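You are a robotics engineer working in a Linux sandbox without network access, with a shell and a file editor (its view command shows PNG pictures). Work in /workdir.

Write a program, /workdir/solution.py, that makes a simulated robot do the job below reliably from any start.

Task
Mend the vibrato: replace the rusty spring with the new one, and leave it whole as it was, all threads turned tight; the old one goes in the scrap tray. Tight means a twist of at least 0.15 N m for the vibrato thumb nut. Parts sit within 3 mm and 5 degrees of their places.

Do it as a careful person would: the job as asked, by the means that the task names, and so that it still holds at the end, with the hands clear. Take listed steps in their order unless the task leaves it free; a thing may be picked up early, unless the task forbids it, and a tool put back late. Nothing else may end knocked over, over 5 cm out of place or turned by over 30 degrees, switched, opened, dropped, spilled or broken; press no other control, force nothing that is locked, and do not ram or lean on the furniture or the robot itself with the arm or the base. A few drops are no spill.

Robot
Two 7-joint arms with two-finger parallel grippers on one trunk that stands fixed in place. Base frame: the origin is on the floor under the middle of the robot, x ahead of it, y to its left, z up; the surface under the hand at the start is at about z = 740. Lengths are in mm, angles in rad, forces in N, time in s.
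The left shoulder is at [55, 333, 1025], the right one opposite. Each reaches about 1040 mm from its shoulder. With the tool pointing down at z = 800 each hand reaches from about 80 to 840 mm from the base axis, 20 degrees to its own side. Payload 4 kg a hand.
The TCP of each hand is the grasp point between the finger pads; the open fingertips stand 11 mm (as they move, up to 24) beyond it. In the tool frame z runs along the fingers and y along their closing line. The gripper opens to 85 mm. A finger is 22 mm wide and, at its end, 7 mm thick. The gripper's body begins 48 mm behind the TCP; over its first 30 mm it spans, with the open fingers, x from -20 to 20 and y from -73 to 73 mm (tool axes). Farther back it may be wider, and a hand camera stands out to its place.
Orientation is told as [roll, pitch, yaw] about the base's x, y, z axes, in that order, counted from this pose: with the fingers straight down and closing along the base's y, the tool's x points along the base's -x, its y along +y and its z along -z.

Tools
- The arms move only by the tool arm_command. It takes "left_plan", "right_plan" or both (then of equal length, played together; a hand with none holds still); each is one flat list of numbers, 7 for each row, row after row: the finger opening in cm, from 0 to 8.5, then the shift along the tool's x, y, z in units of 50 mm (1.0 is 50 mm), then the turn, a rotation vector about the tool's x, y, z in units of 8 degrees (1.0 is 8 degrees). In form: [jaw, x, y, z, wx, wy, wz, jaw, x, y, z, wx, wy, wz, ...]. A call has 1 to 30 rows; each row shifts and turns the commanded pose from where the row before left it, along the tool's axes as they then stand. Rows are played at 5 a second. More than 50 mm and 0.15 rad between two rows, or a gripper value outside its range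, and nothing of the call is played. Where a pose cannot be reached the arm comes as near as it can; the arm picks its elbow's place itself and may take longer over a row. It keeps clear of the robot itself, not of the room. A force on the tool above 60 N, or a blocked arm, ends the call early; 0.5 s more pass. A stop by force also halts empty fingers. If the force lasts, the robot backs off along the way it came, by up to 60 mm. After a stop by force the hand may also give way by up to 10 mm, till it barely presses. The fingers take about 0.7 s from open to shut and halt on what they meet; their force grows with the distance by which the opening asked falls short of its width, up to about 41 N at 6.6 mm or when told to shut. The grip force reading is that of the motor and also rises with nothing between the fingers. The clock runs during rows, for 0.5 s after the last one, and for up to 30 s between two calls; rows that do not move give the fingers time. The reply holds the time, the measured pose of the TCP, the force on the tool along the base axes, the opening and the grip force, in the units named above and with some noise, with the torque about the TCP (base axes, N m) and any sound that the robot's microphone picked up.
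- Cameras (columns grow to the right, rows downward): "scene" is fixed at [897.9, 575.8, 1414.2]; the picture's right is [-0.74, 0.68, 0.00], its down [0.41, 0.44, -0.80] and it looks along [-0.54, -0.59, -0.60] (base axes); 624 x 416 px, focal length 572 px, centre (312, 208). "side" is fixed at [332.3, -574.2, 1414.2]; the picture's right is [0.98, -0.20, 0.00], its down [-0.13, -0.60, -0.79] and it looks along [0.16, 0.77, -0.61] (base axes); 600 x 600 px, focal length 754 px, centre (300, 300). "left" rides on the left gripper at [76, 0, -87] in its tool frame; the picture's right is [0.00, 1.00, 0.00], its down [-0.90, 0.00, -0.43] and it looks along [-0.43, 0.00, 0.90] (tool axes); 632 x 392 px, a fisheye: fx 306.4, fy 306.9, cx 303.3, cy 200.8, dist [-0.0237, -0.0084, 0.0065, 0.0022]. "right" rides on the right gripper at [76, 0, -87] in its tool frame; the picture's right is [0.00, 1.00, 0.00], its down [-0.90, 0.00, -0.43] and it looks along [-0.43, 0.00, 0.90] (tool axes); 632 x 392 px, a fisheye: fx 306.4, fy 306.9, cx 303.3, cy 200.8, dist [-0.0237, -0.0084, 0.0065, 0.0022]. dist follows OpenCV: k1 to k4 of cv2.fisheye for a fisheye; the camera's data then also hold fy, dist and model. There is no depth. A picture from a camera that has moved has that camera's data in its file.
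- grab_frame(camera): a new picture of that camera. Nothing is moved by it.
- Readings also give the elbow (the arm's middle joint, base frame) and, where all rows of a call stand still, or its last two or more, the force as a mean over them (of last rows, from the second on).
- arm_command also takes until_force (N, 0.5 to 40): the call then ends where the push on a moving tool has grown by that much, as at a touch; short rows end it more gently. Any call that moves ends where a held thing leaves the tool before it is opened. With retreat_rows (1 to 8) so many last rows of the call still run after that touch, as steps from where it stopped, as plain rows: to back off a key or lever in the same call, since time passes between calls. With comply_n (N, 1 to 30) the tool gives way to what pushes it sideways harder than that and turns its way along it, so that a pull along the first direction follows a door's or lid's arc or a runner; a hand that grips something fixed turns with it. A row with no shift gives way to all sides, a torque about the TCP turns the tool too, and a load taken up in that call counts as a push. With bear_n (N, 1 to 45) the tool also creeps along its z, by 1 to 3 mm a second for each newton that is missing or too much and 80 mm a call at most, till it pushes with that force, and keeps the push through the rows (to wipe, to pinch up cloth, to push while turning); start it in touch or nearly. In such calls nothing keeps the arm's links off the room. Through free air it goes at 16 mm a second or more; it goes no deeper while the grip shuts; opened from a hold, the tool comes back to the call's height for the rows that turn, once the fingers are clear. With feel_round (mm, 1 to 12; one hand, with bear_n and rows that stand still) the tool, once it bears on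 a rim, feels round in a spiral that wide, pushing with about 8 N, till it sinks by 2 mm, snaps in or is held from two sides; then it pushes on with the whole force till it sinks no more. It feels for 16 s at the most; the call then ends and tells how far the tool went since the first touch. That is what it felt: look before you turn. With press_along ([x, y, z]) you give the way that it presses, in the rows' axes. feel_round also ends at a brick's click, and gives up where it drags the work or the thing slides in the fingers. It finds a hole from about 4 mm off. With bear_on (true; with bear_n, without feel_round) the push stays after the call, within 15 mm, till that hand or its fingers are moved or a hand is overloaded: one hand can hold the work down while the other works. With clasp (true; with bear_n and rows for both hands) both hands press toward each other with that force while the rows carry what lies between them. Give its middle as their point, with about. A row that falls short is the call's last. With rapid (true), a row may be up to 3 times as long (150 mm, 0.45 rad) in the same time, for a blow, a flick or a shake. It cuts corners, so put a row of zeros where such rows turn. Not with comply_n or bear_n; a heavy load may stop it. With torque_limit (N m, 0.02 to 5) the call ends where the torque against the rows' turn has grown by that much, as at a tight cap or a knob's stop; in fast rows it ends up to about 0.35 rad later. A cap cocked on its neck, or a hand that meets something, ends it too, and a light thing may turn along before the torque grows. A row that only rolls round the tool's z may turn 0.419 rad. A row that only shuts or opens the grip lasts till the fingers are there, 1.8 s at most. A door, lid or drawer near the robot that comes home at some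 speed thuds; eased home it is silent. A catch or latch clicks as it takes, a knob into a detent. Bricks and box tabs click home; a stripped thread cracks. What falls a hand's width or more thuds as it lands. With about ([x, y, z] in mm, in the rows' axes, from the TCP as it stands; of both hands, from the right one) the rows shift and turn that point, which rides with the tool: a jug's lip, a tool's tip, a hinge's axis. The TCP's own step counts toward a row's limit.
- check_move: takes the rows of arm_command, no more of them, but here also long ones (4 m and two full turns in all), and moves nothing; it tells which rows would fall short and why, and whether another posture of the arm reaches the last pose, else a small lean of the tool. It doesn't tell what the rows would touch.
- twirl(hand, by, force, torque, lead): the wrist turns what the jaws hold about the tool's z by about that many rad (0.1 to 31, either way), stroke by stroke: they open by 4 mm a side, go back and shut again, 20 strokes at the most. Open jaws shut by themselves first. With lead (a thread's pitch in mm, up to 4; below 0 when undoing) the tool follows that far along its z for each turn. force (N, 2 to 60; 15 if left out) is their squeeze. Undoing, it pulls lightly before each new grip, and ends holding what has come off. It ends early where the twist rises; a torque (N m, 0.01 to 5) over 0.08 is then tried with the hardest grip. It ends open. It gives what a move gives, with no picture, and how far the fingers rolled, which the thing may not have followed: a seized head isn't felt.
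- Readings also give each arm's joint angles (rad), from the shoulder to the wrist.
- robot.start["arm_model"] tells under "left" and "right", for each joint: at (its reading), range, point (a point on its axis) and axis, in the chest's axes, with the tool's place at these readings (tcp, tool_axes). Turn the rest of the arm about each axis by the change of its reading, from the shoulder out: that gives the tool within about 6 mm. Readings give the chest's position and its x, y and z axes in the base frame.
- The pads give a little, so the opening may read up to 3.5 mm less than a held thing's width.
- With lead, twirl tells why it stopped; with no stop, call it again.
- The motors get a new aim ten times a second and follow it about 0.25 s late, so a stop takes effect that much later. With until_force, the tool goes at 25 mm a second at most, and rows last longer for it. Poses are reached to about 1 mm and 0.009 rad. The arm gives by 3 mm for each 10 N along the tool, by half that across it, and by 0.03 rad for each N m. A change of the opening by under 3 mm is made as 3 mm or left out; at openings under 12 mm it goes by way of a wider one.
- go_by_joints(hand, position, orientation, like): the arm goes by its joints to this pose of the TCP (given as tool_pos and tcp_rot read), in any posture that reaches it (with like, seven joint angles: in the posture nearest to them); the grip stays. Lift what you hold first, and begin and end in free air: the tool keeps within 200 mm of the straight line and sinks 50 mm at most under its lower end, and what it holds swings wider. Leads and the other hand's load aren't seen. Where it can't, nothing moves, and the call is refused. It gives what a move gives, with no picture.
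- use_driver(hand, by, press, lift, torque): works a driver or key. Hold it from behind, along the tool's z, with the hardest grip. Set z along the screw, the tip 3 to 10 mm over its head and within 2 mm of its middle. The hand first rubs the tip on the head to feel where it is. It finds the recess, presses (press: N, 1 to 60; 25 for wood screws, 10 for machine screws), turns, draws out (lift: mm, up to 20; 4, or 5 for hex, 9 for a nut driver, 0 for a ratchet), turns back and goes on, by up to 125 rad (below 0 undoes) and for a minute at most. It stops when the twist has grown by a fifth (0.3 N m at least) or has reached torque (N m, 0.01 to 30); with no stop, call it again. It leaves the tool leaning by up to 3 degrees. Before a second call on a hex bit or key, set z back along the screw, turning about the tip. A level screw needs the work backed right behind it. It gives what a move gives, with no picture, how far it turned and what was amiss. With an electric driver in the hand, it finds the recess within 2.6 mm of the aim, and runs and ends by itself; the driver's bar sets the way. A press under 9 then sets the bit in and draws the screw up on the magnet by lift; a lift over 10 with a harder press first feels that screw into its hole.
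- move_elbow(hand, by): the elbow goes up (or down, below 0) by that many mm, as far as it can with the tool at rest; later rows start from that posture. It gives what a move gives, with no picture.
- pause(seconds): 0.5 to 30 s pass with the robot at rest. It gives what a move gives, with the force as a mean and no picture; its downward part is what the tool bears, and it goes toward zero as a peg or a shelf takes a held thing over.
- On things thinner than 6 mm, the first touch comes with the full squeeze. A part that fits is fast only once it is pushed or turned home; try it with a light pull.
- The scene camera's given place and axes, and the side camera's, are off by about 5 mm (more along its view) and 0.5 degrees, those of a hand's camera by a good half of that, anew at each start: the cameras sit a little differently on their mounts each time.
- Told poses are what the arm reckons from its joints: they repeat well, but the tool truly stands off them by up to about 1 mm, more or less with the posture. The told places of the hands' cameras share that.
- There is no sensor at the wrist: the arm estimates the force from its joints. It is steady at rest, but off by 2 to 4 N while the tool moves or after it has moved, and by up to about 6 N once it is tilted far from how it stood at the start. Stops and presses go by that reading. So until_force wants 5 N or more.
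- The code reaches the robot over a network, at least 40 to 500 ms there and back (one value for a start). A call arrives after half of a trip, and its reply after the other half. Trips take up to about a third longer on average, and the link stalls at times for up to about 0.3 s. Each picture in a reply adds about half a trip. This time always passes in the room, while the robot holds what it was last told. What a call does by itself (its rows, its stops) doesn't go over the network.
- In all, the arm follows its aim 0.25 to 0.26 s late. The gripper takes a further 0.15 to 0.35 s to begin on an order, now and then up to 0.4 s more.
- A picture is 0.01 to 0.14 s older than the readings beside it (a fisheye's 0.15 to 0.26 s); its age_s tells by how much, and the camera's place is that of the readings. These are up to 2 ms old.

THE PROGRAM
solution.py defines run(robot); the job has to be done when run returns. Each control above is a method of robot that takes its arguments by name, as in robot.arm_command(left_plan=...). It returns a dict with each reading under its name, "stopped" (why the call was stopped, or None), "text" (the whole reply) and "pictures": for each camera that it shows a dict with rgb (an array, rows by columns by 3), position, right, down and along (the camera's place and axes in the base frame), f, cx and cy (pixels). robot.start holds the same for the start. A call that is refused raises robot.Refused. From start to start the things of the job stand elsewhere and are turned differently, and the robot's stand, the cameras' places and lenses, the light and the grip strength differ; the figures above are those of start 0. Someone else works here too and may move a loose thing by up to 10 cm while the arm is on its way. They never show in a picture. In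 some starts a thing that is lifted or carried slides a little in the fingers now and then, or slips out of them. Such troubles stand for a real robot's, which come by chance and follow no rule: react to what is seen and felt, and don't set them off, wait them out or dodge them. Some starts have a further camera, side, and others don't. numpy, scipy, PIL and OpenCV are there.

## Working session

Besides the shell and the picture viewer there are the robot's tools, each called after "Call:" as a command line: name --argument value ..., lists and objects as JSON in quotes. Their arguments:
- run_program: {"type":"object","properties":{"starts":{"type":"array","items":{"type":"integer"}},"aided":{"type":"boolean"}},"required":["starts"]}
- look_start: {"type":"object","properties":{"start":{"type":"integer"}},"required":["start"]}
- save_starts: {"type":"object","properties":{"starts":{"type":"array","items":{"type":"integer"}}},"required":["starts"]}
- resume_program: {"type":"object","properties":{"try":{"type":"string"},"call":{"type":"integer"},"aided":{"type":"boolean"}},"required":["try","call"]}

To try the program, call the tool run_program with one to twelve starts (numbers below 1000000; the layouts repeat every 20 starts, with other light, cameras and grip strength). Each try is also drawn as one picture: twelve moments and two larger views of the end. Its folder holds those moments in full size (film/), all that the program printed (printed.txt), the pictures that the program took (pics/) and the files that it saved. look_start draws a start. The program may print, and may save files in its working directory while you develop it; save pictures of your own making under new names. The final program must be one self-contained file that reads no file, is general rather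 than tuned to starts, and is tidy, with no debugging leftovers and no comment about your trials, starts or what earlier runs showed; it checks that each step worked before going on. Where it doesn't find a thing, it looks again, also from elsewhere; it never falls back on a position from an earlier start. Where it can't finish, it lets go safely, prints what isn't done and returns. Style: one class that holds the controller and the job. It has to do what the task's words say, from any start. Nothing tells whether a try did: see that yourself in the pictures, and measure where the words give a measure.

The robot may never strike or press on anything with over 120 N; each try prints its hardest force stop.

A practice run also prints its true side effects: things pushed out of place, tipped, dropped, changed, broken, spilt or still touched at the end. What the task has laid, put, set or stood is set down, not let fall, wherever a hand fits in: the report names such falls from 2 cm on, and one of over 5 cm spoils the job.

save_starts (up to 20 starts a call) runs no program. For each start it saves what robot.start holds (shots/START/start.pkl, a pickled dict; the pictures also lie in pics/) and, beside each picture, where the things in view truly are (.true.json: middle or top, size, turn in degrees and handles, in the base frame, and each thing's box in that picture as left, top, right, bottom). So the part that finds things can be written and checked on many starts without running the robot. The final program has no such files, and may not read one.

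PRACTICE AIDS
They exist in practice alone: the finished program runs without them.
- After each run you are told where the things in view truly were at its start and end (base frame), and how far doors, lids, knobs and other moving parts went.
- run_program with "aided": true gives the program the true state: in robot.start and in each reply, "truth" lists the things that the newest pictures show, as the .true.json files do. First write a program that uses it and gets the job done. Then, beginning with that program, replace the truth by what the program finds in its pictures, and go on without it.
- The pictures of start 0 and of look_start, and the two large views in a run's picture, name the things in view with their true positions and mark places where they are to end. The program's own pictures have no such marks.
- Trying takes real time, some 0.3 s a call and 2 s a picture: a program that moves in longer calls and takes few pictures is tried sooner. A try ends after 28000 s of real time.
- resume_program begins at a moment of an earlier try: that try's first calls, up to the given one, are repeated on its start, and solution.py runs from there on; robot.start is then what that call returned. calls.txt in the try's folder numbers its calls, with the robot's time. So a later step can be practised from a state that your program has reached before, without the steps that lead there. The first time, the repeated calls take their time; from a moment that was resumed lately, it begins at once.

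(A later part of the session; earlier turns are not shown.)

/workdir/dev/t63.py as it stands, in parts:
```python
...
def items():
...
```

Call:
run_program --starts '[4024,4025,4026,4027,4028,4029,4030,4031,4032,4033,4034,4035]' --aided false

```text
start 4024: the program ran to its end; ended at 578 s after 242 calls; force stops 0; side effects: none; picture: runs/041_start4024/film.png
truly, at the start (base frame, mm): spring middle [532.0, -49.0, 766.0], turned -172.0 degrees; spring cap middle [420.0, 105.0, 818.0], turned -90.0 degrees; vibrato handle middle [420.0, 153.0, 824.0], turned -90.0 degrees; vibrato thumb nut middle [420.0, 105.0, 833.0], turned -90.0 degrees; rusty spring middle [420.0, 105.0, 802.0], turned -90.0 degrees; scrap tray top [485.0, -150.0, 757.0], turned -175.0 degrees; red scrap dish middle [485.0, -150.0, 766.0], turned -175.0 degrees; spring vibrato middle [446.0, 110.0, 793.0], turned -90.0 degrees; vibrato work board middle [426.0, 135.0, 750.0], turned -90.0 degrees; vibrato leaflet middle [727.0, 83.0, 873.0], turned -99.0 degrees
truly, at the end (base frame, mm): spring middle [413.0, 104.0, 802.0], turned 111.0 degrees; spring cap middle [414.0, 104.0, 818.0], turned -124.0 degrees; vibrato handle middle [415.0, 152.0, 824.0], turned -91.0 degrees; vibrato thumb nut middle [414.0, 105.0, 833.0], turned 46.0 degrees; rusty spring middle [484.0, -150.0, 770.0], turned -85.0 degrees; scrap tray top [485.0, -150.0, 757.0], turned -175.0 degrees; spring vibrato middle [440.0, 109.0, 793.0], turned -91.0 degrees; vibrato work board middle [426.0, 135.0, 750.0], turned -90.0 degrees; red scrap dish middle [485.0, -150.0, 766.0], turned -175.0 degrees; vibrato leaflet middle [727.0, 83.0, 873.0], turned -99.0 degrees; flannel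 middle [715.0, 434.0, 760.0], its own corners [[710.0, 536.0, 741.0], [649.0, 426.0, 742.0], [720.0, 309.0, 754.0], [785.0, 530.0, 741.0]], 30% lying open
The vibrato is mended.

start 4025: the program ran to its end; ended at 567 s after 226 calls; force stops 0; side effects: none; picture: runs/041_start4025/film.png
truly, at the start (base frame, mm): spring middle [540.0, -177.0, 753.0], turned 118.0 degrees; spring cap middle [370.0, 5.0, 818.0], turned -90.0 degrees; vibrato handle middle [370.0, 53.0, 824.0], turned -90.0 degrees; vibrato thumb nut middle [370.0, 5.0, 833.0], turned -90.0 degrees; rusty spring middle [370.0, 5.0, 802.0], turned -90.0 degrees; scrap tray top [301.0, -200.0, 757.0], turned -90.0 degrees; spring vibrato middle [396.0, 10.0, 793.0], turned -90.0 degrees; red scrap dish middle [301.0, -200.0, 766.0], turned -90.0 degrees; vibrato work board middle [376.0, 35.0, 750.0], turned -90.0 degrees; vibrato leaflet middle [718.0, -22.0, 873.0], turned -84.0 degrees
truly, at the end (base frame, mm): spring middle [373.0, 6.0, 802.0], turned 118.0 degrees; spring cap middle [373.0, 6.0, 818.0], turned -90.0 degrees; vibrato handle middle [372.0, 53.0, 824.0], turned -90.0 degrees; vibrato thumb nut middle [372.0, 6.0, 833.0], turned -44.0 degrees; rusty spring middle [300.0, -198.0, 770.0], turned -90.0 degrees; scrap tray top [301.0, -200.0, 757.0], turned -90.0 degrees; spring vibrato middle [398.0, 11.0, 793.0], turned -90.0 degrees; vibrato work board middle [376.0, 35.0, 750.0], turned -90.0 degrees; red scrap dish middle [301.0, -200.0, 766.0], turned -90.0 degrees; flannel middle [665.0, 333.0, 760.0], its own corners [[660.0, 436.0, 741.0], [599.0, 326.0, 742.0], [670.0, 209.0, 754.0], [735.0, 430.0, 741.0]], 30% lying open; vibrato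 leaflet middle [718.0, -22.0, 873.0], turned -84.0 degrees
The vibrato is mended.

start 4026: the program ran to its end; ended at 573 s after 224 calls; force stops 0; side effects: none; picture: runs/041_start4026/film.png
truly, at the start (base frame, mm): spring middle [601.0, -85.0, 766.0], turned -21.0 degrees; spring cap middle [470.0, 105.0, 818.0], turned -90.0 degrees; vibrato handle middle [470.0, 153.0, 824.0], turned -90.0 degrees; vibrato thumb nut middle [470.0, 105.0, 833.0], turned -90.0 degrees; rusty spring middle [470.0, 105.0, 802.0], turned -90.0 degrees; scrap tray top [474.0, -117.0, 757.0], turned 168.0 degrees; spring vibrato middle [496.0, 110.0, 793.0], turned -90.0 degrees; vibrato work board middle [476.0, 135.0, 750.0], turned -90.0 degrees; red scrap dish middle [474.0, -117.0, 766.0], turned 168.0 degrees; flannel middle [765.0, 434.0, 760.0], its own corners [[760.0, 536.0, 741.0], [699.0, 426.0, 742.0], [770.0, 310.0, 754.0], [835.0, 530.0, 741.0]], 30% lying open; vibrato leaflet middle [800.0, -25.0, 873.0], turned -86.0 degrees
truly, at the end (base frame, mm): spring middle [468.0, 107.0, 802.0], turned -108.0 degrees; spring cap middle [468.0, 107.0, 818.0], turned -128.0 degrees; vibrato handle middle [469.0, 154.0, 824.0], turned -92.0 degrees; vibrato thumb nut middle [468.0, 107.0, 833.0], turned 45.0 degrees; rusty spring middle [473.0, -117.0, 770.0], turned -102.0 degrees; scrap tray top [474.0, -117.0, 757.0], turned 168.0 degrees; spring vibrato middle [494.0, 112.0, 793.0], turned -90.0 degrees; vibrato work board middle [476.0, 135.0, 750.0], turned -90.0 degrees; red scrap dish middle [474.0, -117.0, 766.0], turned 168.0 degrees; flannel middle [765.0, 434.0, 760.0], its own corners [[760.0, 536.0, 741.0], [699.0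, 426.0, 742.0], [770.0, 310.0, 754.0], [835.0, 530.0, 741.0]], 30% lying open; vibrato leaflet middle [800.0, -25.0, 873.0], turned -86.0 degrees
The vibrato is mended.

start 4027: the program ran to its end; ended at 585 s after 244 calls; force stops 0; side effects: none; picture: runs/041_start4027/film.png
truly, at the start (base frame, mm): spring middle [464.0, -185.0, 766.0], turned -146.0 degrees; spring cap middle [420.0, 55.0, 818.0], turned -90.0 degrees; vibrato handle middle [420.0, 103.0, 824.0], turned -90.0 degrees; vibrato thumb nut middle [420.0, 55.0, 833.0], turned -90.0 degrees; rusty spring middle [420.0, 55.0, 802.0], turned -90.0 degrees; scrap tray top [351.0, -150.0, 757.0], turned -90.0 degrees; spring vibrato middle [446.0, 60.0, 793.0], turned -90.0 degrees; vibrato work board middle [426.0, 85.0, 750.0], turned -90.0 degrees; red scrap dish middle [351.0, -150.0, 766.0], turned -90.0 degrees; flannel middle [715.0, 384.0, 760.0], its own corners [[710.0, 486.0, 741.0], [649.0, 376.0, 742.0], [720.0, 259.0, 754.0], [785.0, 480.0, 741.0]], 30% lying open; vibrato leaflet middle [710.0, -40.0, 873.0], turned -85.0 degrees
truly, at the end (base frame, mm): spring middle [414.0, 51.0, 802.0], turned 123.0 degrees; spring cap middle [415.0, 51.0, 818.0], turned -92.0 degrees; vibrato handle middle [414.0, 99.0, 824.0], turned -89.0 degrees; vibrato thumb nut middle [415.0, 52.0, 833.0], turned 62.0 degrees; rusty spring middle [350.0, -150.0, 770.0], turned -90.0 degrees; scrap tray top [351.0, -150.0, 757.0], turned -90.0 degrees; spring vibrato middle [441.0, 57.0, 793.0], turned -89.0 degrees; vibrato work board middle [426.0, 85.0, 750.0], turned -90.0 degrees; red scrap dish middle [351.0, -150.0, 766.0], turned -90.0 degrees; vibrato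 leaflet middle [710.0, -40.0, 873.0], turned -85.0 degrees; flannel middle [715.0, 384.0, 760.0], its own corners [[710.0, 486.0, 741.0], [649.0, 376.0, 742.0], [720.0, 259.0, 754.0], [785.0, 480.0, 741.0]], 30% lying open; care kit work board middle [466.0, -85.0, 576.0], turned -90.0 degrees
The vibrato is mended.

start 4028: the program ran to its end; ended at 599 s after 212 calls; force stops 0; side effects: none; picture: runs/041_start4028/film.png
truly, at the start (base frame, mm): spring middle [533.0, -232.0, 766.0], turned 174.0 degrees; spring cap middle [420.0, 5.0, 818.0], turned -90.0 degrees; vibrato handle middle [420.0, 53.0, 824.0], turned -90.0 degrees; vibrato thumb nut middle [420.0, 5.0, 833.0], turned -90.0 degrees; rusty spring middle [420.0, 5.0, 802.0], turned -90.0 degrees; scrap tray top [426.0, -168.0, 757.0], turned -178.0 degrees; red scrap dish middle [426.0, -168.0, 766.0], turned -178.0 degrees; spring vibrato middle [446.0, 10.0, 793.0], turned -90.0 degrees; vibrato work board middle [426.0, 35.0, 750.0], turned -90.0 degrees; vibrato leaflet middle [757.0, -114.0, 873.0], turned -92.0 degrees; string winder middle [354.0, -247.0, 609.0], turned 0.0 degrees
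truly, at the end (base frame, mm): spring middle [416.0, 3.0, 802.0], turned 173.0 degrees; spring cap middle [416.0, 3.0, 818.0], turned -91.0 degrees; vibrato handle middle [416.0, 50.0, 824.0], turned -90.0 degrees; vibrato thumb nut middle [417.0, 3.0, 833.0], turned 161.0 degrees; rusty spring middle [426.0, -167.0, 770.0], turned -88.0 degrees; scrap tray top [426.0, -168.0, 757.0], turned -178.0 degrees; spring vibrato middle [442.0, 8.0, 793.0], turned -90.0 degrees; vibrato work board middle [426.0, 35.0, 750.0], turned -90.0 degrees; red scrap dish middle [426.0, -168.0, 766.0], turned -178.0 degrees; flannel middle [715.0, 334.0, 760.0], its own corners [[710.0, 436.0, 741.0], [649.0, 326.0, 742.0], [720.0, 209.0, 754.0], [785.0, 430.0, 741.0]], 30% lying open; vibrato leaflet middle [757.0, -114.0, 873.0], turned -92.0 degrees; care kit case middle [466.0, -97.0, 595.0], turned -90.0 degrees; care kit work board middle [466.0, -135.0, 576.0], turned -90.0 degrees; string winder middle [354.0, -247.0, 609.0], turned 0.0 degrees
The vibrato is mended.

start 4029: the program ran to its end; ended at 540 s after 223 calls; force stops 0; side effects: none; picture: runs/041_start4029/film.png
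truly, at the start (base frame, mm): spring middle [541.0, -159.0, 766.0], turned 96.0 degrees; spring cap middle [420.0, -45.0, 818.0], turned -90.0 degrees; vibrato handle middle [420.0, 3.0, 824.0], turned -90.0 degrees; vibrato thumb nut middle [420.0, -45.0, 833.0], turned -90.0 degrees; rusty spring middle [420.0, -45.0, 802.0], turned -90.0 degrees; scrap tray top [351.0, -250.0, 757.0], turned -90.0 degrees; spring vibrato middle [446.0, -40.0, 793.0], turned -90.0 degrees; vibrato work board middle [426.0, -15.0, 750.0], turned -90.0 degrees; red scrap dish middle [351.0, -250.0, 766.0], turned -90.0 degrees
truly, at the end (base frame, mm): spring middle [414.0, -45.0, 802.0], turned 34.0 degrees; spring cap middle [414.0, -45.0, 818.0], turned -132.0 degrees; vibrato handle middle [415.0, 2.0, 824.0], turned -91.0 degrees; vibrato thumb nut middle [415.0, -45.0, 833.0], turned 169.0 degrees; rusty spring middle [351.0, -250.0, 770.0], turned -90.0 degrees; scrap tray top [351.0, -250.0, 757.0], turned -90.0 degrees; spring vibrato middle [441.0, -40.0, 793.0], turned -91.0 degrees; vibrato work board middle [426.0, -15.0, 750.0], turned -90.0 degrees; red scrap dish middle [351.0, -250.0, 766.0], turned -90.0 degrees; flannel middle [715.0, 284.0, 760.0], its own corners [[710.0, 386.0, 741.0], [649.0, 276.0, 742.0], [720.0, 159.0, 754.0], [785.0, 380.0, 741.0]], 30% lying open; vibrato leaflet middle [762.0, -165.0, 873.0], turned -69.0 degrees; care kit work board middle [466.0, -185.0, 576.0], turned -90.0 degrees
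The vibrato is mended.

start 4030: the program ran to its end; ended at 585 s after 234 calls; force stops 0; side effects: none; picture: runs/041_start4030/film.png
truly, at the start (base frame, mm): spring middle [294.0, 59.0, 766.0], turned 98.0 degrees; spring cap middle [370.0, 55.0, 818.0], turned -90.0 degrees; vibrato handle middle [370.0, 103.0, 824.0], turned -90.0 degrees; vibrato thumb nut middle [370.0, 55.0, 833.0], turned -90.0 degrees; rusty spring middle [370.0, 55.0, 802.0], turned -90.0 degrees; scrap tray top [417.0, -192.0, 757.0], turned -19.0 degrees; red scrap dish middle [417.0, -192.0, 766.0], turned -19.0 degrees; spring vibrato middle [396.0, 60.0, 793.0], turned -90.0 degrees; vibrato work board middle [376.0, 85.0, 750.0], turned -90.0 degrees; vibrato leaflet middle [695.0, -17.0, 873.0], turned -82.0 degrees; flannel middle [665.0, 383.0, 760.0], its own corners [[660.0, 486.0, 741.0], [599.0, 376.0, 742.0], [670.0, 259.0, 754.0], [735.0, 480.0, 741.0]], 30% lying open
truly, at the end (base frame, mm): spring middle [369.0, 55.0, 802.0], turned 23.0 degrees; spring cap middle [369.0, 54.0, 818.0], turned -88.0 degrees; vibrato handle middle [370.0, 101.0, 824.0], turned -91.0 degrees; vibrato thumb nut middle [369.0, 54.0, 833.0], turned 48.0 degrees; rusty spring middle [419.0, -192.0, 770.0], turned -109.0 degrees; scrap tray top [417.0, -192.0, 757.0], turned -19.0 degrees; spring vibrato middle [395.0, 59.0, 793.0], turned -90.0 degrees; vibrato work board middle [376.0, 85.0, 750.0], turned -90.0 degrees; red scrap dish middle [417.0, -192.0, 766.0], turned -19.0 degrees; flannel middle [665.0, 383.0, 760.0], its own corners [[660.0, 486.0, 741.0], [599.0, 376.0, 742.0], [670.0, 259.0, 754.0], [735.0, 480.0, 741.0]], 30% lying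 open; vibrato leaflet middle [695.0, -17.0, 873.0], turned -82.0 degrees
The vibrato is mended.

start 4031: the program ran to its end; ended at 717 s after 295 calls; force stops 0; side effects: none; picture: runs/041_start4031/film.png
truly, at the start (base frame, mm): spring middle [556.0, -58.0, 766.0], turned -179.0 degrees; spring cap middle [420.0, 5.0, 818.0], turned -90.0 degrees; vibrato handle middle [420.0, 53.0, 824.0], turned -90.0 degrees; vibrato thumb nut middle [420.0, 5.0, 833.0], turned -90.0 degrees; rusty spring middle [420.0, 5.0, 802.0], turned -90.0 degrees; scrap tray top [505.0, -257.0, 757.0], turned 38.0 degrees; red scrap dish middle [505.0, -257.0, 766.0], turned 38.0 degrees; spring vibrato middle [446.0, 10.0, 793.0], turned -90.0 degrees; vibrato work board middle [426.0, 35.0, 750.0], turned -90.0 degrees; vibrato leaflet middle [733.0, -86.0, 873.0], turned -85.0 degrees
truly, at the end (base frame, mm): spring middle [413.0, 4.0, 802.0], turned 75.0 degrees; spring cap middle [413.0, 4.0, 818.0], turned -106.0 degrees; vibrato handle middle [413.0, 51.0, 824.0], turned -90.0 degrees; vibrato thumb nut middle [414.0, 4.0, 833.0], turned 72.0 degrees; rusty spring middle [504.0, -257.0, 770.0], turned -46.0 degrees; scrap tray top [505.0, -257.0, 757.0], turned 38.0 degrees; spring vibrato middle [440.0, 9.0, 793.0], turned -90.0 degrees; vibrato work board middle [426.0, 35.0, 750.0], turned -90.0 degrees; red scrap dish middle [505.0, -257.0, 766.0], turned 38.0 degrees; vibrato leaflet middle [733.0, -86.0, 873.0], turned -85.0 degrees; flannel middle [715.0, 334.0, 760.0], its own corners [[710.0, 436.0, 741.0], [649.0, 326.0, 742.0], [720.0, 209.0, 754.0], [785.0, 430.0, 741.0]], 30% lying open
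Trying again: the new spring did not sit well in the fingers.
Trying again: the handle would not go home.
The vibrato is mended.

start 4032: the program ran to its end; ended at 565 s after 220 calls; force stops 0; side effects: none; picture: runs/041_start4032/film.png
truly, at the start (base frame, mm): spring middle [573.0, -104.0, 766.0], turned -144.0 degrees; spring cap middle [420.0, 5.0, 818.0], turned -90.0 degrees; vibrato handle middle [420.0, 53.0, 824.0], turned -90.0 degrees; vibrato thumb nut middle [420.0, 5.0, 833.0], turned -90.0 degrees; rusty spring middle [420.0, 5.0, 802.0], turned -90.0 degrees; scrap tray top [407.0, -170.0, 757.0], turned -171.0 degrees; spring vibrato middle [446.0, 10.0, 793.0], turned -90.0 degrees; vibrato work board middle [426.0, 35.0, 750.0], turned -90.0 degrees; flannel middle [715.0, 334.0, 760.0], its own corners [[710.0, 436.0, 741.0], [649.0, 326.0, 742.0], [720.0, 209.0, 754.0], [785.0, 430.0, 741.0]], 30% lying open; red scrap dish middle [407.0, -170.0, 766.0], turned -171.0 degrees; vibrato leaflet middle [771.0, -143.0, 873.0], turned -82.0 degrees
truly, at the end (base frame, mm): spring middle [419.0, 6.0, 802.0], turned -161.0 degrees; spring cap middle [419.0, 6.0, 818.0], turned -178.0 degrees; vibrato handle middle [419.0, 53.0, 824.0], turned -90.0 degrees; vibrato thumb nut middle [419.0, 6.0, 833.0], turned 178.0 degrees; rusty spring middle [408.0, -170.0, 770.0], turned -81.0 degrees; scrap tray top [407.0, -170.0, 757.0], turned -171.0 degrees; spring vibrato middle [445.0, 11.0, 793.0], turned -90.0 degrees; vibrato work board middle [426.0, 35.0, 750.0], turned -90.0 degrees; red scrap dish middle [407.0, -170.0, 766.0], turned -171.0 degrees; flannel middle [715.0, 334.0, 760.0], its own corners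 [[710.0, 436.0, 741.0], [649.0, 326.0, 742.0], [720.0, 209.0, 754.0], [785.0, 430.0, 741.0]], 30% lying open; vibrato leaflet middle [771.0, -143.0, 873.0], turned -82.0 degrees
Trying again: the spring cap is not where it was a moment ago.
The vibrato is mended.

start 4033: the program ran to its end; ended at 557 s after 218 calls; force stops 0; side effects: none; picture: runs/041_start4033/film.png
truly, at the start (base frame, mm): spring middle [521.0, -195.0, 766.0], turned 137.0 degrees; spring cap middle [420.0, -45.0, 818.0], turned -90.0 degrees; vibrato handle middle [420.0, 3.0, 824.0], turned -90.0 degrees; vibrato thumb nut middle [420.0, -45.0, 833.0], turned -90.0 degrees; rusty spring middle [420.0, -45.0, 802.0], turned -90.0 degrees; scrap tray top [393.0, -210.0, 757.0], turned 162.0 degrees; red scrap dish middle [393.0, -210.0, 766.0], turned 162.0 degrees; spring vibrato middle [446.0, -40.0, 793.0], turned -90.0 degrees; vibrato leaflet middle [720.0, -201.0, 873.0], turned -82.0 degrees; vibrato work board middle [426.0, -15.0, 750.0], turned -90.0 degrees
truly, at the end (base frame, mm): spring middle [420.0, -41.0, 802.0], turned -178.0 degrees; spring cap middle [420.0, -43.0, 818.0], turned -111.0 degrees; vibrato handle middle [422.0, 5.0, 824.0], turned -92.0 degrees; vibrato thumb nut middle [420.0, -42.0, 833.0], turned 171.0 degrees; rusty spring middle [393.0, -209.0, 770.0], turned -109.0 degrees; scrap tray top [393.0, -210.0, 757.0], turned 162.0 degrees; spring vibrato middle [446.0, -37.0, 793.0], turned -91.0 degrees; vibrato work board middle [426.0, -15.0, 750.0], turned -90.0 degrees; red scrap dish middle [393.0, -210.0, 766.0], turned 162.0 degrees; flannel middle [715.0, 284.0, 760.0], its own corners [[710.0, 386.0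, 741.0], [649.0, 276.0, 742.0], [720.0, 159.0, 754.0], [785.0, 380.0, 741.0]], 30% lying open; vibrato leaflet middle [720.0, -201.0, 873.0], turned -82.0 degrees
Trying again: the handle slipped out of the fingers.
The vibrato is mended.

start 4034: the program ran to its end; ended at 589 s after 237 calls; force stops 0; side effects: none; picture: runs/041_start4034/film.png
truly, at the start (base frame, mm): spring middle [486.0, -210.0, 766.0], turned 123.0 degrees; spring cap middle [470.0, 5.0, 818.0], turned -90.0 degrees; vibrato handle middle [470.0, 53.0, 824.0], turned -90.0 degrees; vibrato thumb nut middle [470.0, 5.0, 833.0], turned -90.0 degrees; rusty spring middle [470.0, 5.0, 802.0], turned -90.0 degrees; scrap tray top [401.0, -200.0, 757.0], turned -90.0 degrees; red scrap dish middle [401.0, -200.0, 766.0], turned -90.0 degrees; spring vibrato middle [496.0, 10.0, 793.0], turned -90.0 degrees; vibrato work board middle [476.0, 35.0, 750.0], turned -90.0 degrees; vibrato leaflet middle [787.0, -127.0, 873.0], turned -97.0 degrees
truly, at the end (base frame, mm): spring middle [471.0, 5.0, 802.0], turned 132.0 degrees; spring cap middle [470.0, 5.0, 818.0], turned -69.0 degrees; vibrato handle middle [471.0, 52.0, 824.0], turned -91.0 degrees; vibrato thumb nut middle [471.0, 5.0, 833.0], turned 170.0 degrees; rusty spring middle [403.0, -200.0, 770.0], turned -88.0 degrees; scrap tray top [401.0, -200.0, 757.0], turned -90.0 degrees; spring vibrato middle [497.0, 10.0, 793.0], turned -90.0 degrees; vibrato work board middle [476.0, 35.0, 750.0], turned -90.0 degrees; red scrap dish middle [401.0, -200.0, 766.0], turned -90.0 degrees; flannel middle [765.0, 334.0, 760.0], its own corners [[760.0, 436.0, 741.0], [699.0, 326.0, 742.0], [770.0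, 210.0, 754.0], [835.0, 430.0, 741.0]], 30% lying open; vibrato leaflet middle [787.0, -127.0, 873.0], turned -97.0 degrees
Trying again: the thumb nut slipped out of the fingers.
Trying again: the tray is not where it was.
The vibrato is mended.

start 4035: the program ran to its end; ended at 632 s after 222 calls; force stops 0; side effects: none; picture: runs/041_start4035/film.png
truly, at the start (base frame, mm): spring middle [454.0, -160.0, 766.0], turned 165.0 degrees; spring cap middle [370.0, 55.0, 818.0], turned -90.0 degrees; vibrato handle middle [370.0, 103.0, 824.0], turned -90.0 degrees; vibrato thumb nut middle [370.0, 55.0, 833.0], turned -90.0 degrees; rusty spring middle [370.0, 55.0, 802.0], turned -90.0 degrees; scrap tray top [301.0, -150.0, 757.0], turned -90.0 degrees; red scrap dish middle [301.0, -150.0, 766.0], turned -90.0 degrees; spring vibrato middle [396.0, 60.0, 793.0], turned -90.0 degrees; vibrato work board middle [376.0, 85.0, 750.0], turned -90.0 degrees; flannel middle [665.0, 383.0, 760.0], its own corners [[660.0, 486.0, 741.0], [599.0, 376.0, 742.0], [670.0, 259.0, 754.0], [735.0, 480.0, 741.0]], 30% lying open; vibrato leaflet middle [680.0, 17.0, 873.0], turned -89.0 degrees
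truly, at the end (base frame, mm): spring middle [369.0, 56.0, 802.0], turned 166.0 degrees; spring cap middle [368.0, 56.0, 818.0], turned -90.0 degrees; vibrato handle middle [369.0, 103.0, 824.0], turned -91.0 degrees; vibrato thumb nut middle [368.0, 56.0, 833.0], turned 47.0 degrees; rusty spring middle [301.0, -150.0, 770.0], turned -90.0 degrees; scrap tray top [301.0, -150.0, 757.0], turned -90.0 degrees; spring vibrato middle [394.0, 61.0, 793.0], turned -90.0 degrees; vibrato work board middle [376.0, 85.0, 750.0], turned -90.0 degrees; red scrap dish middle [301.0, -150.0, 766.0], turned -90.0 degrees; vibrato leaflet middle [680.0, 17.0, 873.0], turned -89.0 degrees; flannel middle [665.0, 383.0, 760.0], its own corners [[660.0, 486.0, 741.0], [599.0, 376.0, 742.0], [670.0, 259.0, 754.0], [735.0, 480.0, 741.0]], 30% lying open
The vibrato is mended.
```

```bash
cd /workdir && cat > /tmp/chk.py <<'EOF'
import numpy as np
# start: vibrato (x,y,yaw), spring, cap, handle (x,y,yaw), nut, old, tray
D={
4024:((440,109,-91),(413,104),(414,104),(415,152,-91),(414,105),(484,-150),(485,-150)),
4025:((398,11,-90),(373,6),(373,6),(372,53,-90),(372,6),(300,-198),(301,-200)),
4026:((494,112,-90),(468,107),(468,107),(469,154,-92),(468,107),(473,-117),(474,-117)),
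4027:((441,57,-89),(414,51),(415,51),(414,99,-89),(415,52),(350,-150),(351,-150)),
4028:((442,8,-90),(416,3),(416,3),(416,50,-90),(417,3),(426,-167),(426,-168)),
4029:((441,-40,-91),(414,-45),(414,-45),(415,2,-91),(415,-45),(351,-250),(351,-250)),
4030:((395,59,-90),(369,55),(369,54),(370,101,-91),(369,54),(419,-192),(417,-192)),
4031:((440,9,-90),(413,4),(413,4),(413,51,-90),(414,4),(504,-257),(505,-257)),
4032:((445,11,-90),(419,6),(419,6),(419,53,-90),(419,6),(408,-170),(407,-170)),
4033:((446,-37,-91),(420,-41),(420,-43),(422,5,-92),(420,-42),(393,-209),(393,-210)),
4034:((497,10,-90),(471,5),(470,5),(471,52,-91),(471,5),(403,-200),(401,-200)),
4035:((394,61,-90),(369,56),(368,56),(369,103,-91),(368,56),(301,-150),(301,-150)),
}
for s,(v,sp,cap,h,n,o,t) in D.items():
    a=np.radians(v[2]+90); R=np.array([[np.cos(a),-np.sin(a)],[np.sin(a),np.cos(a)]])
    stud=np.array(v[:2])+R@(-26,-5); hh=np.array(v[:2])+R@(-26,43)
    f=lambda p,q: np.linalg.norm(np.array(p[:2])-q)
    print(s,"spring %.1f cap %.1f handle %.1f (%d deg) nut %.1f old-from-tray %.1f"%(f(sp,stud),f(cap,stud),f(h,hh),h[2]-v[2],f(n,stud),f(o,np.array(t))))
EOF
python /tmp/chk.py; ls runs/041_start4034; for d in runs/041_*; do echo $d; grep -i -E "twirl" $d/calls.txt | tail -1 | cut -c1-260; done
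```

```text
4024 spring 1.0 cap 0.5 handle 0.5 (0 deg) nut 0.6 old-from-tray 1.0
4025 spring 1.0 cap 1.0 handle 1.0 (0 deg) nut 0.0 old-from-tray 2.2
4026 spring 0.0 cap 0.0 handle 1.4 (-2 deg) nut 0.0 old-from-tray 1.0
4027 spring 1.2 cap 0.6 handle 0.6 (0 deg) nut 0.5 old-from-tray 1.0
4028 spring 0.0 cap 0.0 handle 1.0 (0 deg) nut 1.0 old-from-tray 1.0
4029 spring 1.0 cap 1.0 handle 1.6 (0 deg) nut 0.5 old-from-tray 0.0
4030 spring 1.0 cap 0.0 handle 1.4 (-1 deg) nut 0.0 old-from-tray 2.0
4031 spring 1.0 cap 1.0 handle 1.4 (0 deg) nut 0.0 old-from-tray 1.0
4032 spring 0.0 cap 0.0 handle 1.0 (0 deg) nut 0.0 old-from-tray 1.0
4033 spring 0.6 cap 1.5 handle 1.9 (-1 deg) nut 0.5 old-from-tray 1.0
4034 spring 0.0 cap 1.0 handle 1.0 (-1 deg) nut 0.0 old-from-tray 2.0
4035 spring 1.0 cap 0.0 handle 1.4 (-1 deg) nut 0.0 old-from-tray 0.0
calls.txt
film
film.png
pics
printed.txt
solution.py
runs/041_start4024
228 556.6 s twirl
runs/041_start4025
212 546.9 s twirl
runs/041_start4026
210 550.4 s twirl
runs/041_start4027
231 565.4 s twirl
runs/041_start4028
198 572.5 s twirl
runs/041_start4029
209 518.7 s twirl
runs/041_start4030
220 564.7 s twirl
runs/041_start4031
281 691.9 s twirl
runs/041_start4032
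206 541.9 s twirl
runs/041_start4033
204 535.0 s twirl
runs/041_start4034
223 564.7 s twirl
runs/041_start4035
208 605.9 s twirl
```

View /workdir/runs/041_start4034/film.png

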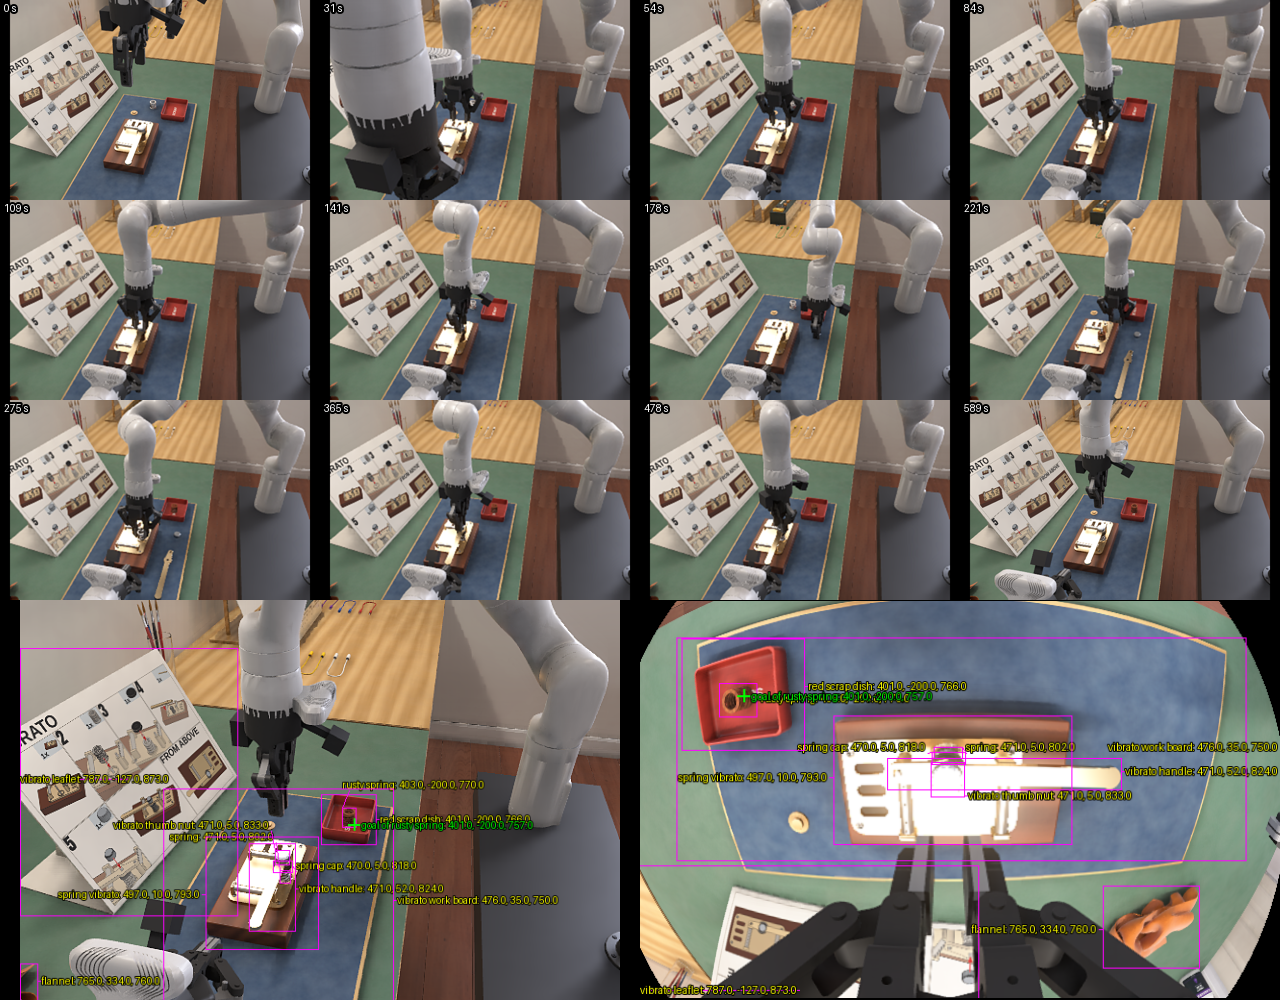

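View /workdir/runs/041_start4033/film.png

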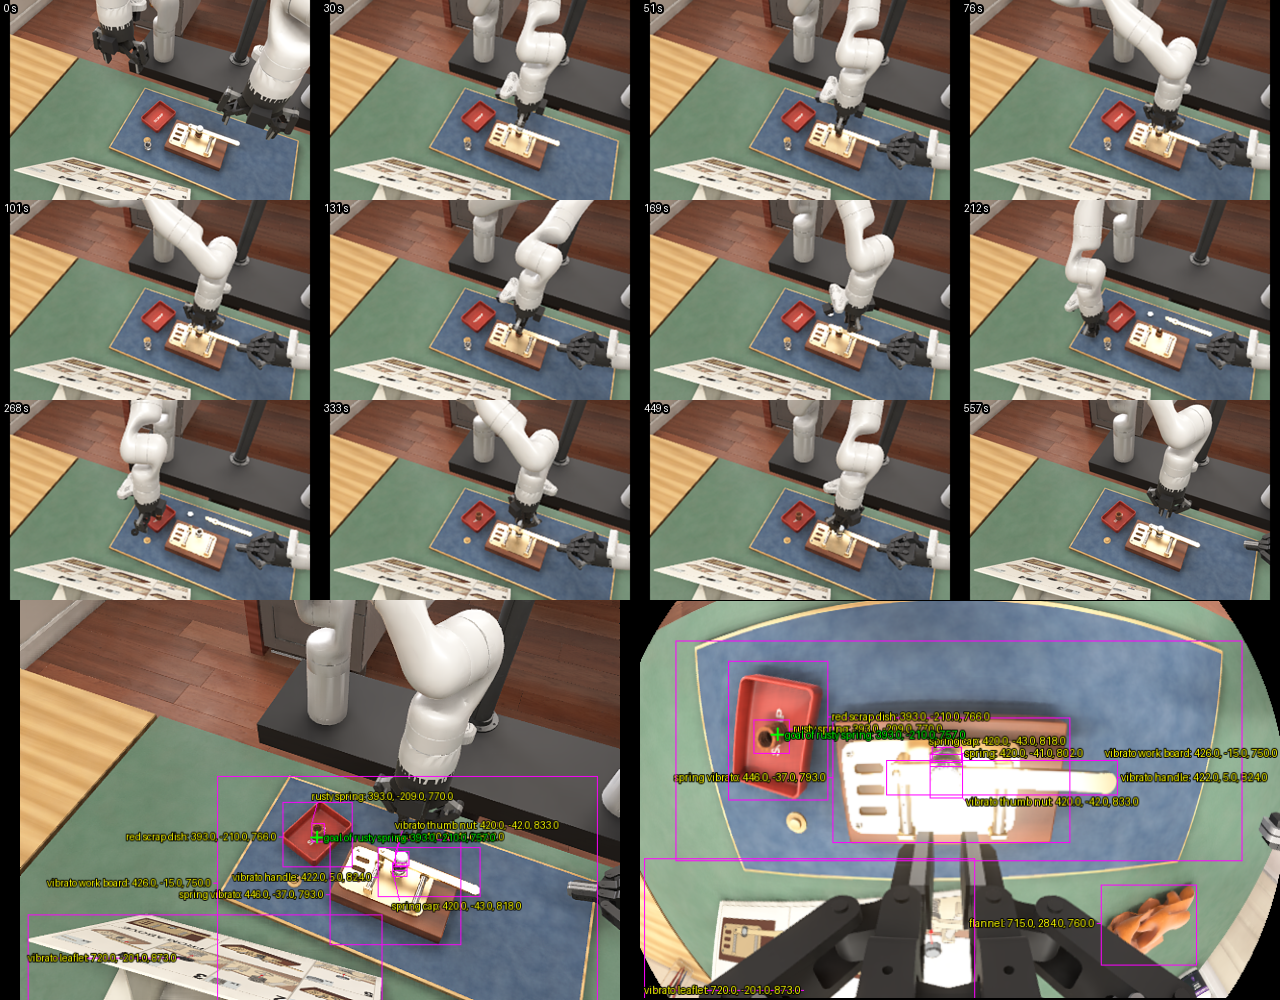

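```bash
cd /workdir/dev && cat mkr.sh; cat sw.sh; grep -n "_SWING" harness.py; ls ../runs | tail -20; grep -n "_SWING" -A12 harness.py | sed -n 1,70p
```

```text
#!/bin/bash
# mkr.sh run start k skip
cat /workdir/dev/sol.py /workdir/dev/harness.py | sed "s#^_RESUME = None#_RESUME = ('/workdir/runs/$1_start$2/k$(printf %03d $3).pkl', $4)#" > /workdir/solution.py; python -m py_compile /workdir/solution.py
grep -E 'handle_swing [0-9i]|!!|LOOK look<handle_swing|close_on<straighten|lower<straighten| twi ' $1/log.txt | sed -E 's/new\[[^]]*\] y\S+ t\S+ //; s/cap\[[^]]*\] y\S+ t\S+ //; s/old\[[^]]*\] y\S+ t\S+ //; s/tray\[.*//' | cut -c1-200
97:_SWING = 0
101:    if _SWING and not hasattr(self, 'swung'): self.swung = _SWING * self.robot.rng.choice([-1, 1]); L('!! INJECTED swing', self.swung, np.degrees(r)); return 0.06
037_start4019
037_start4020
037_start4021
037_start4022
037_start4023
038_start2039
039_start2039
040_start2041
041_start4024
041_start4025
041_start4026
041_start4027
041_start4028
041_start4029
041_start4030
041_start4031
041_start4032
041_start4033
041_start4034
041_start4035
97:_SWING = 0
98-_hs, _sh, _hf = VibratoMender.handle_swing, VibratoMender.straighten_handle, VibratoMender.hand_for
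99-def handle_swing(self):
100-    r = _hs(self)
101:    if _SWING and not hasattr(self, 'swung'): self.swung = _SWING * self.robot.rng.choice([-1, 1]); L('!! INJECTED swing', self.swung, np.degrees(r)); return 0.06
102-    return r
103-def straighten_handle(self): _sh(self); self.swung = 0
104-def hand_for(self, name, *a, **k):
105-    t = np.radians(getattr(self, 'swung', 0)) * (name == HANDLE)
106-    return shifted(_hf(self, name, *a, **k), 0, 35 * t, yaw=t)
107-VibratoMender.handle_swing, VibratoMender.straighten_handle, VibratoMender.hand_for = handle_swing, straighten_handle, hand_for
108-_watch('handle_swing', lambda s, a, r: '%.2f rise %.1f' % (np.degrees(r), s.nut_rise))
109-
110-
111-_RESUME = None
112-def _resume(robot):
113-    f, skip = _RESUME
```

```bash
cd /workdir/dev && ./mkr.sh 036 2041 227 11 && sed -i 's/^_SWING = 0/_SWING = 6/' /workdir/solution.py && grep -n "^_SWING\|^_RESUME" /workdir/solution.py; sed -n 225,230p ../runs/036_start2041/calls.txt; head -5 ../runs/040_start2041/calls.txt
```

```text
1592:_SWING = 6
1606:_RESUME = ('/workdir/runs/036_start2041/k227.pkl', 11)
225 538.5 s arm_command
226 538.5 s grab_frame
227 538.7 s grab_frame
228 539.7 s arm_command
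229 541.5 s arm_command
230 543.5 s arm_command
1 1.8 s arm_command
2 8.0 s go_by_joints
3 8.7 s arm_command
4 10.8 s go_by_joints
5 13.7 s arm_command
```

Call:
resume_program --try "036_start2041" --call 227 --aided true

```text
start 2041: the program ran to its end; ended at 731 s after 80 calls; force stops 0; side effects: none; picture: runs/042_start2041/film.png
truly, at the start (base frame, mm): spring middle [368.0, -131.0, 766.0], turned 97.0 degrees; spring cap middle [370.0, 5.0, 818.0], turned -90.0 degrees; vibrato handle middle [370.0, 53.0, 824.0], turned -90.0 degrees; vibrato thumb nut middle [370.0, 5.0, 833.0], turned -90.0 degrees; rusty spring middle [370.0, 5.0, 802.0], turned -90.0 degrees; scrap tray top [273.0, 18.0, 757.0], turned 98.0 degrees; flannel middle [665.0, 333.0, 760.0], its own corners [[660.0, 436.0, 741.0], [599.0, 326.0, 742.0], [670.0, 209.0, 754.0], [735.0, 430.0, 741.0]], 30% lying open; spring vibrato middle [396.0, 10.0, 793.0], turned -90.0 degrees; vibrato work board middle [376.0, 35.0, 750.0], turned -90.0 degrees; vibrato leaflet middle [706.0, -83.0, 873.0], turned -82.0 degrees; red scrap dish middle [273.0, 18.0, 766.0], turned 98.0 degrees
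truly, at the end (base frame, mm): spring middle [358.0, 4.0, 802.0], turned 81.0 degrees; spring cap middle [358.0, 4.0, 818.0], turned -91.0 degrees; vibrato handle middle [358.0, 52.0, 824.0], turned -90.0 degrees; vibrato thumb nut middle [358.0, 4.0, 833.0], turned 44.0 degrees; rusty spring middle [271.0, 19.0, 770.0], turned -82.0 degrees; scrap tray top [273.0, 18.0, 757.0], turned 98.0 degrees; spring vibrato middle [385.0, 9.0, 793.0], turned -91.0 degrees; vibrato work board middle [376.0, 35.0, 750.0], turned -90.0 degrees; red scrap dish middle [273.0, 18.0, 766.0], turned 98.0 degrees; flannel middle [665.0, 333.0, 760.0], its own corners [[660.0, 436.0, 741.0], [599.0, 326.0, 742.0], [670.0, 209.0, 754.0], [735.0, 430.0, 741.0]], 30% lying open; vibrato leaflet middle [706.0, -83.0, 873.0], turned -82.0 degrees
The handle is 3.4 degrees out of line, so it is straightened.
The handle is 2.5 degrees out of line, so it is straightened.
The vibrato is mended.
```

```bash
cd /workdir/dev && bash sw.sh ../runs/042_start2041 | tail -20; cp sol_final2.py /workdir/solution.py; md5sum /workdir/solution.py ../runs/041_start4024/solution.py
```

```text
231 LOOK look<handle_swing<handle_swing handle[362, 53, 824] y-90 t0 nut[363, 5, 833] y43 t0 vib[389, 10, 793] y-90 t0 
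!! INJECTED swing -6 1.0272457475023797
   > handle_swing 3.44 rise 0.0
250 t577 lower<straighten_handle<straighten_handle r arm [367.0 72.7 843.4 | 84.1 0.1 0.1] F [-1.2, -2.2, 1.0] w 45.6 q7 -2.683     
251 t578 close_on<straighten_handle<straighten_handle r arm [366.4 73.3 843.5 | 85.0 0.0 0.2] F [-2.6, -1.6, 1.7] w 15.6 q7 -2.67     
258 t609 twirl_nut<tighten<skipping r twi [360.7 3.4 852.2 | 160.0 -0.1 0.1] F [-2.3, -1.3, 0.2] w 31.5 q7 -1.428 STOP the twist at the wrist rose to the torque asked for   4.555 
260 t622 twirl_nut<tighten<skipping r twi [359.2 3.8 852.4 | 157.1 -0.1 0.0] F [-1.2, -2.1, -0.8] w 31.5 q7 -1.464 STOP the twist at the wrist rose to the torque asked for   0.035 
264 LOOK look<handle_swing<handle_swing handle[364, 51, 824] y-92 t0 nut[361, 4, 833] y44 t0 vib[387, 9, 793] y-90 t0 
   > handle_swing 2.47 rise 0.0
284 t667 lower<straighten_handle<straighten_handle r arm [356.9 73.3 843.4 | 89.4 0.1 0.0] F [-0.5, -2.9, -0.4] w 45.6 q7 -2.751     
285 t668 close_on<straighten_handle<straighten_handle r arm [357.5 73.5 843.3 | 89.6 0.1 -0.1] F [0.7, -2.4, -0.6] w 15.3 q7 -2.749     
292 t700 twirl_nut<tighten<skipping r twi [358.1 3.5 852.7 | 161.0 -0.2 0.0] F [-0.4, -0.9, 0.0] w 31.5 q7 -1.527 STOP the twist at the wrist rose to the torque asked for   4.555 
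294 t713 twirl_nut<tighten<skipping r twi [356.8 4.1 853.3 | 157.1 -0.2 0.0] F [1.2, -1.3, -0.7] w 31.5 q7 -1.574 STOP the twist at the wrist rose to the torque asked for   0.035 
298 LOOK look<handle_swing<handle_swing handle[358, 51, 824] y-90 t0 nut[358, 4, 833] y44 t0 vib[385, 9, 793] y-91 t0 
   > handle_swing 0.94 rise 0.0
ae32bb90f5c9b56aef279dabe67a2a14  /workdir/solution.py
ae32bb90f5c9b56aef279dabe67a2a14  ../runs/041_start4024/solution.py
```

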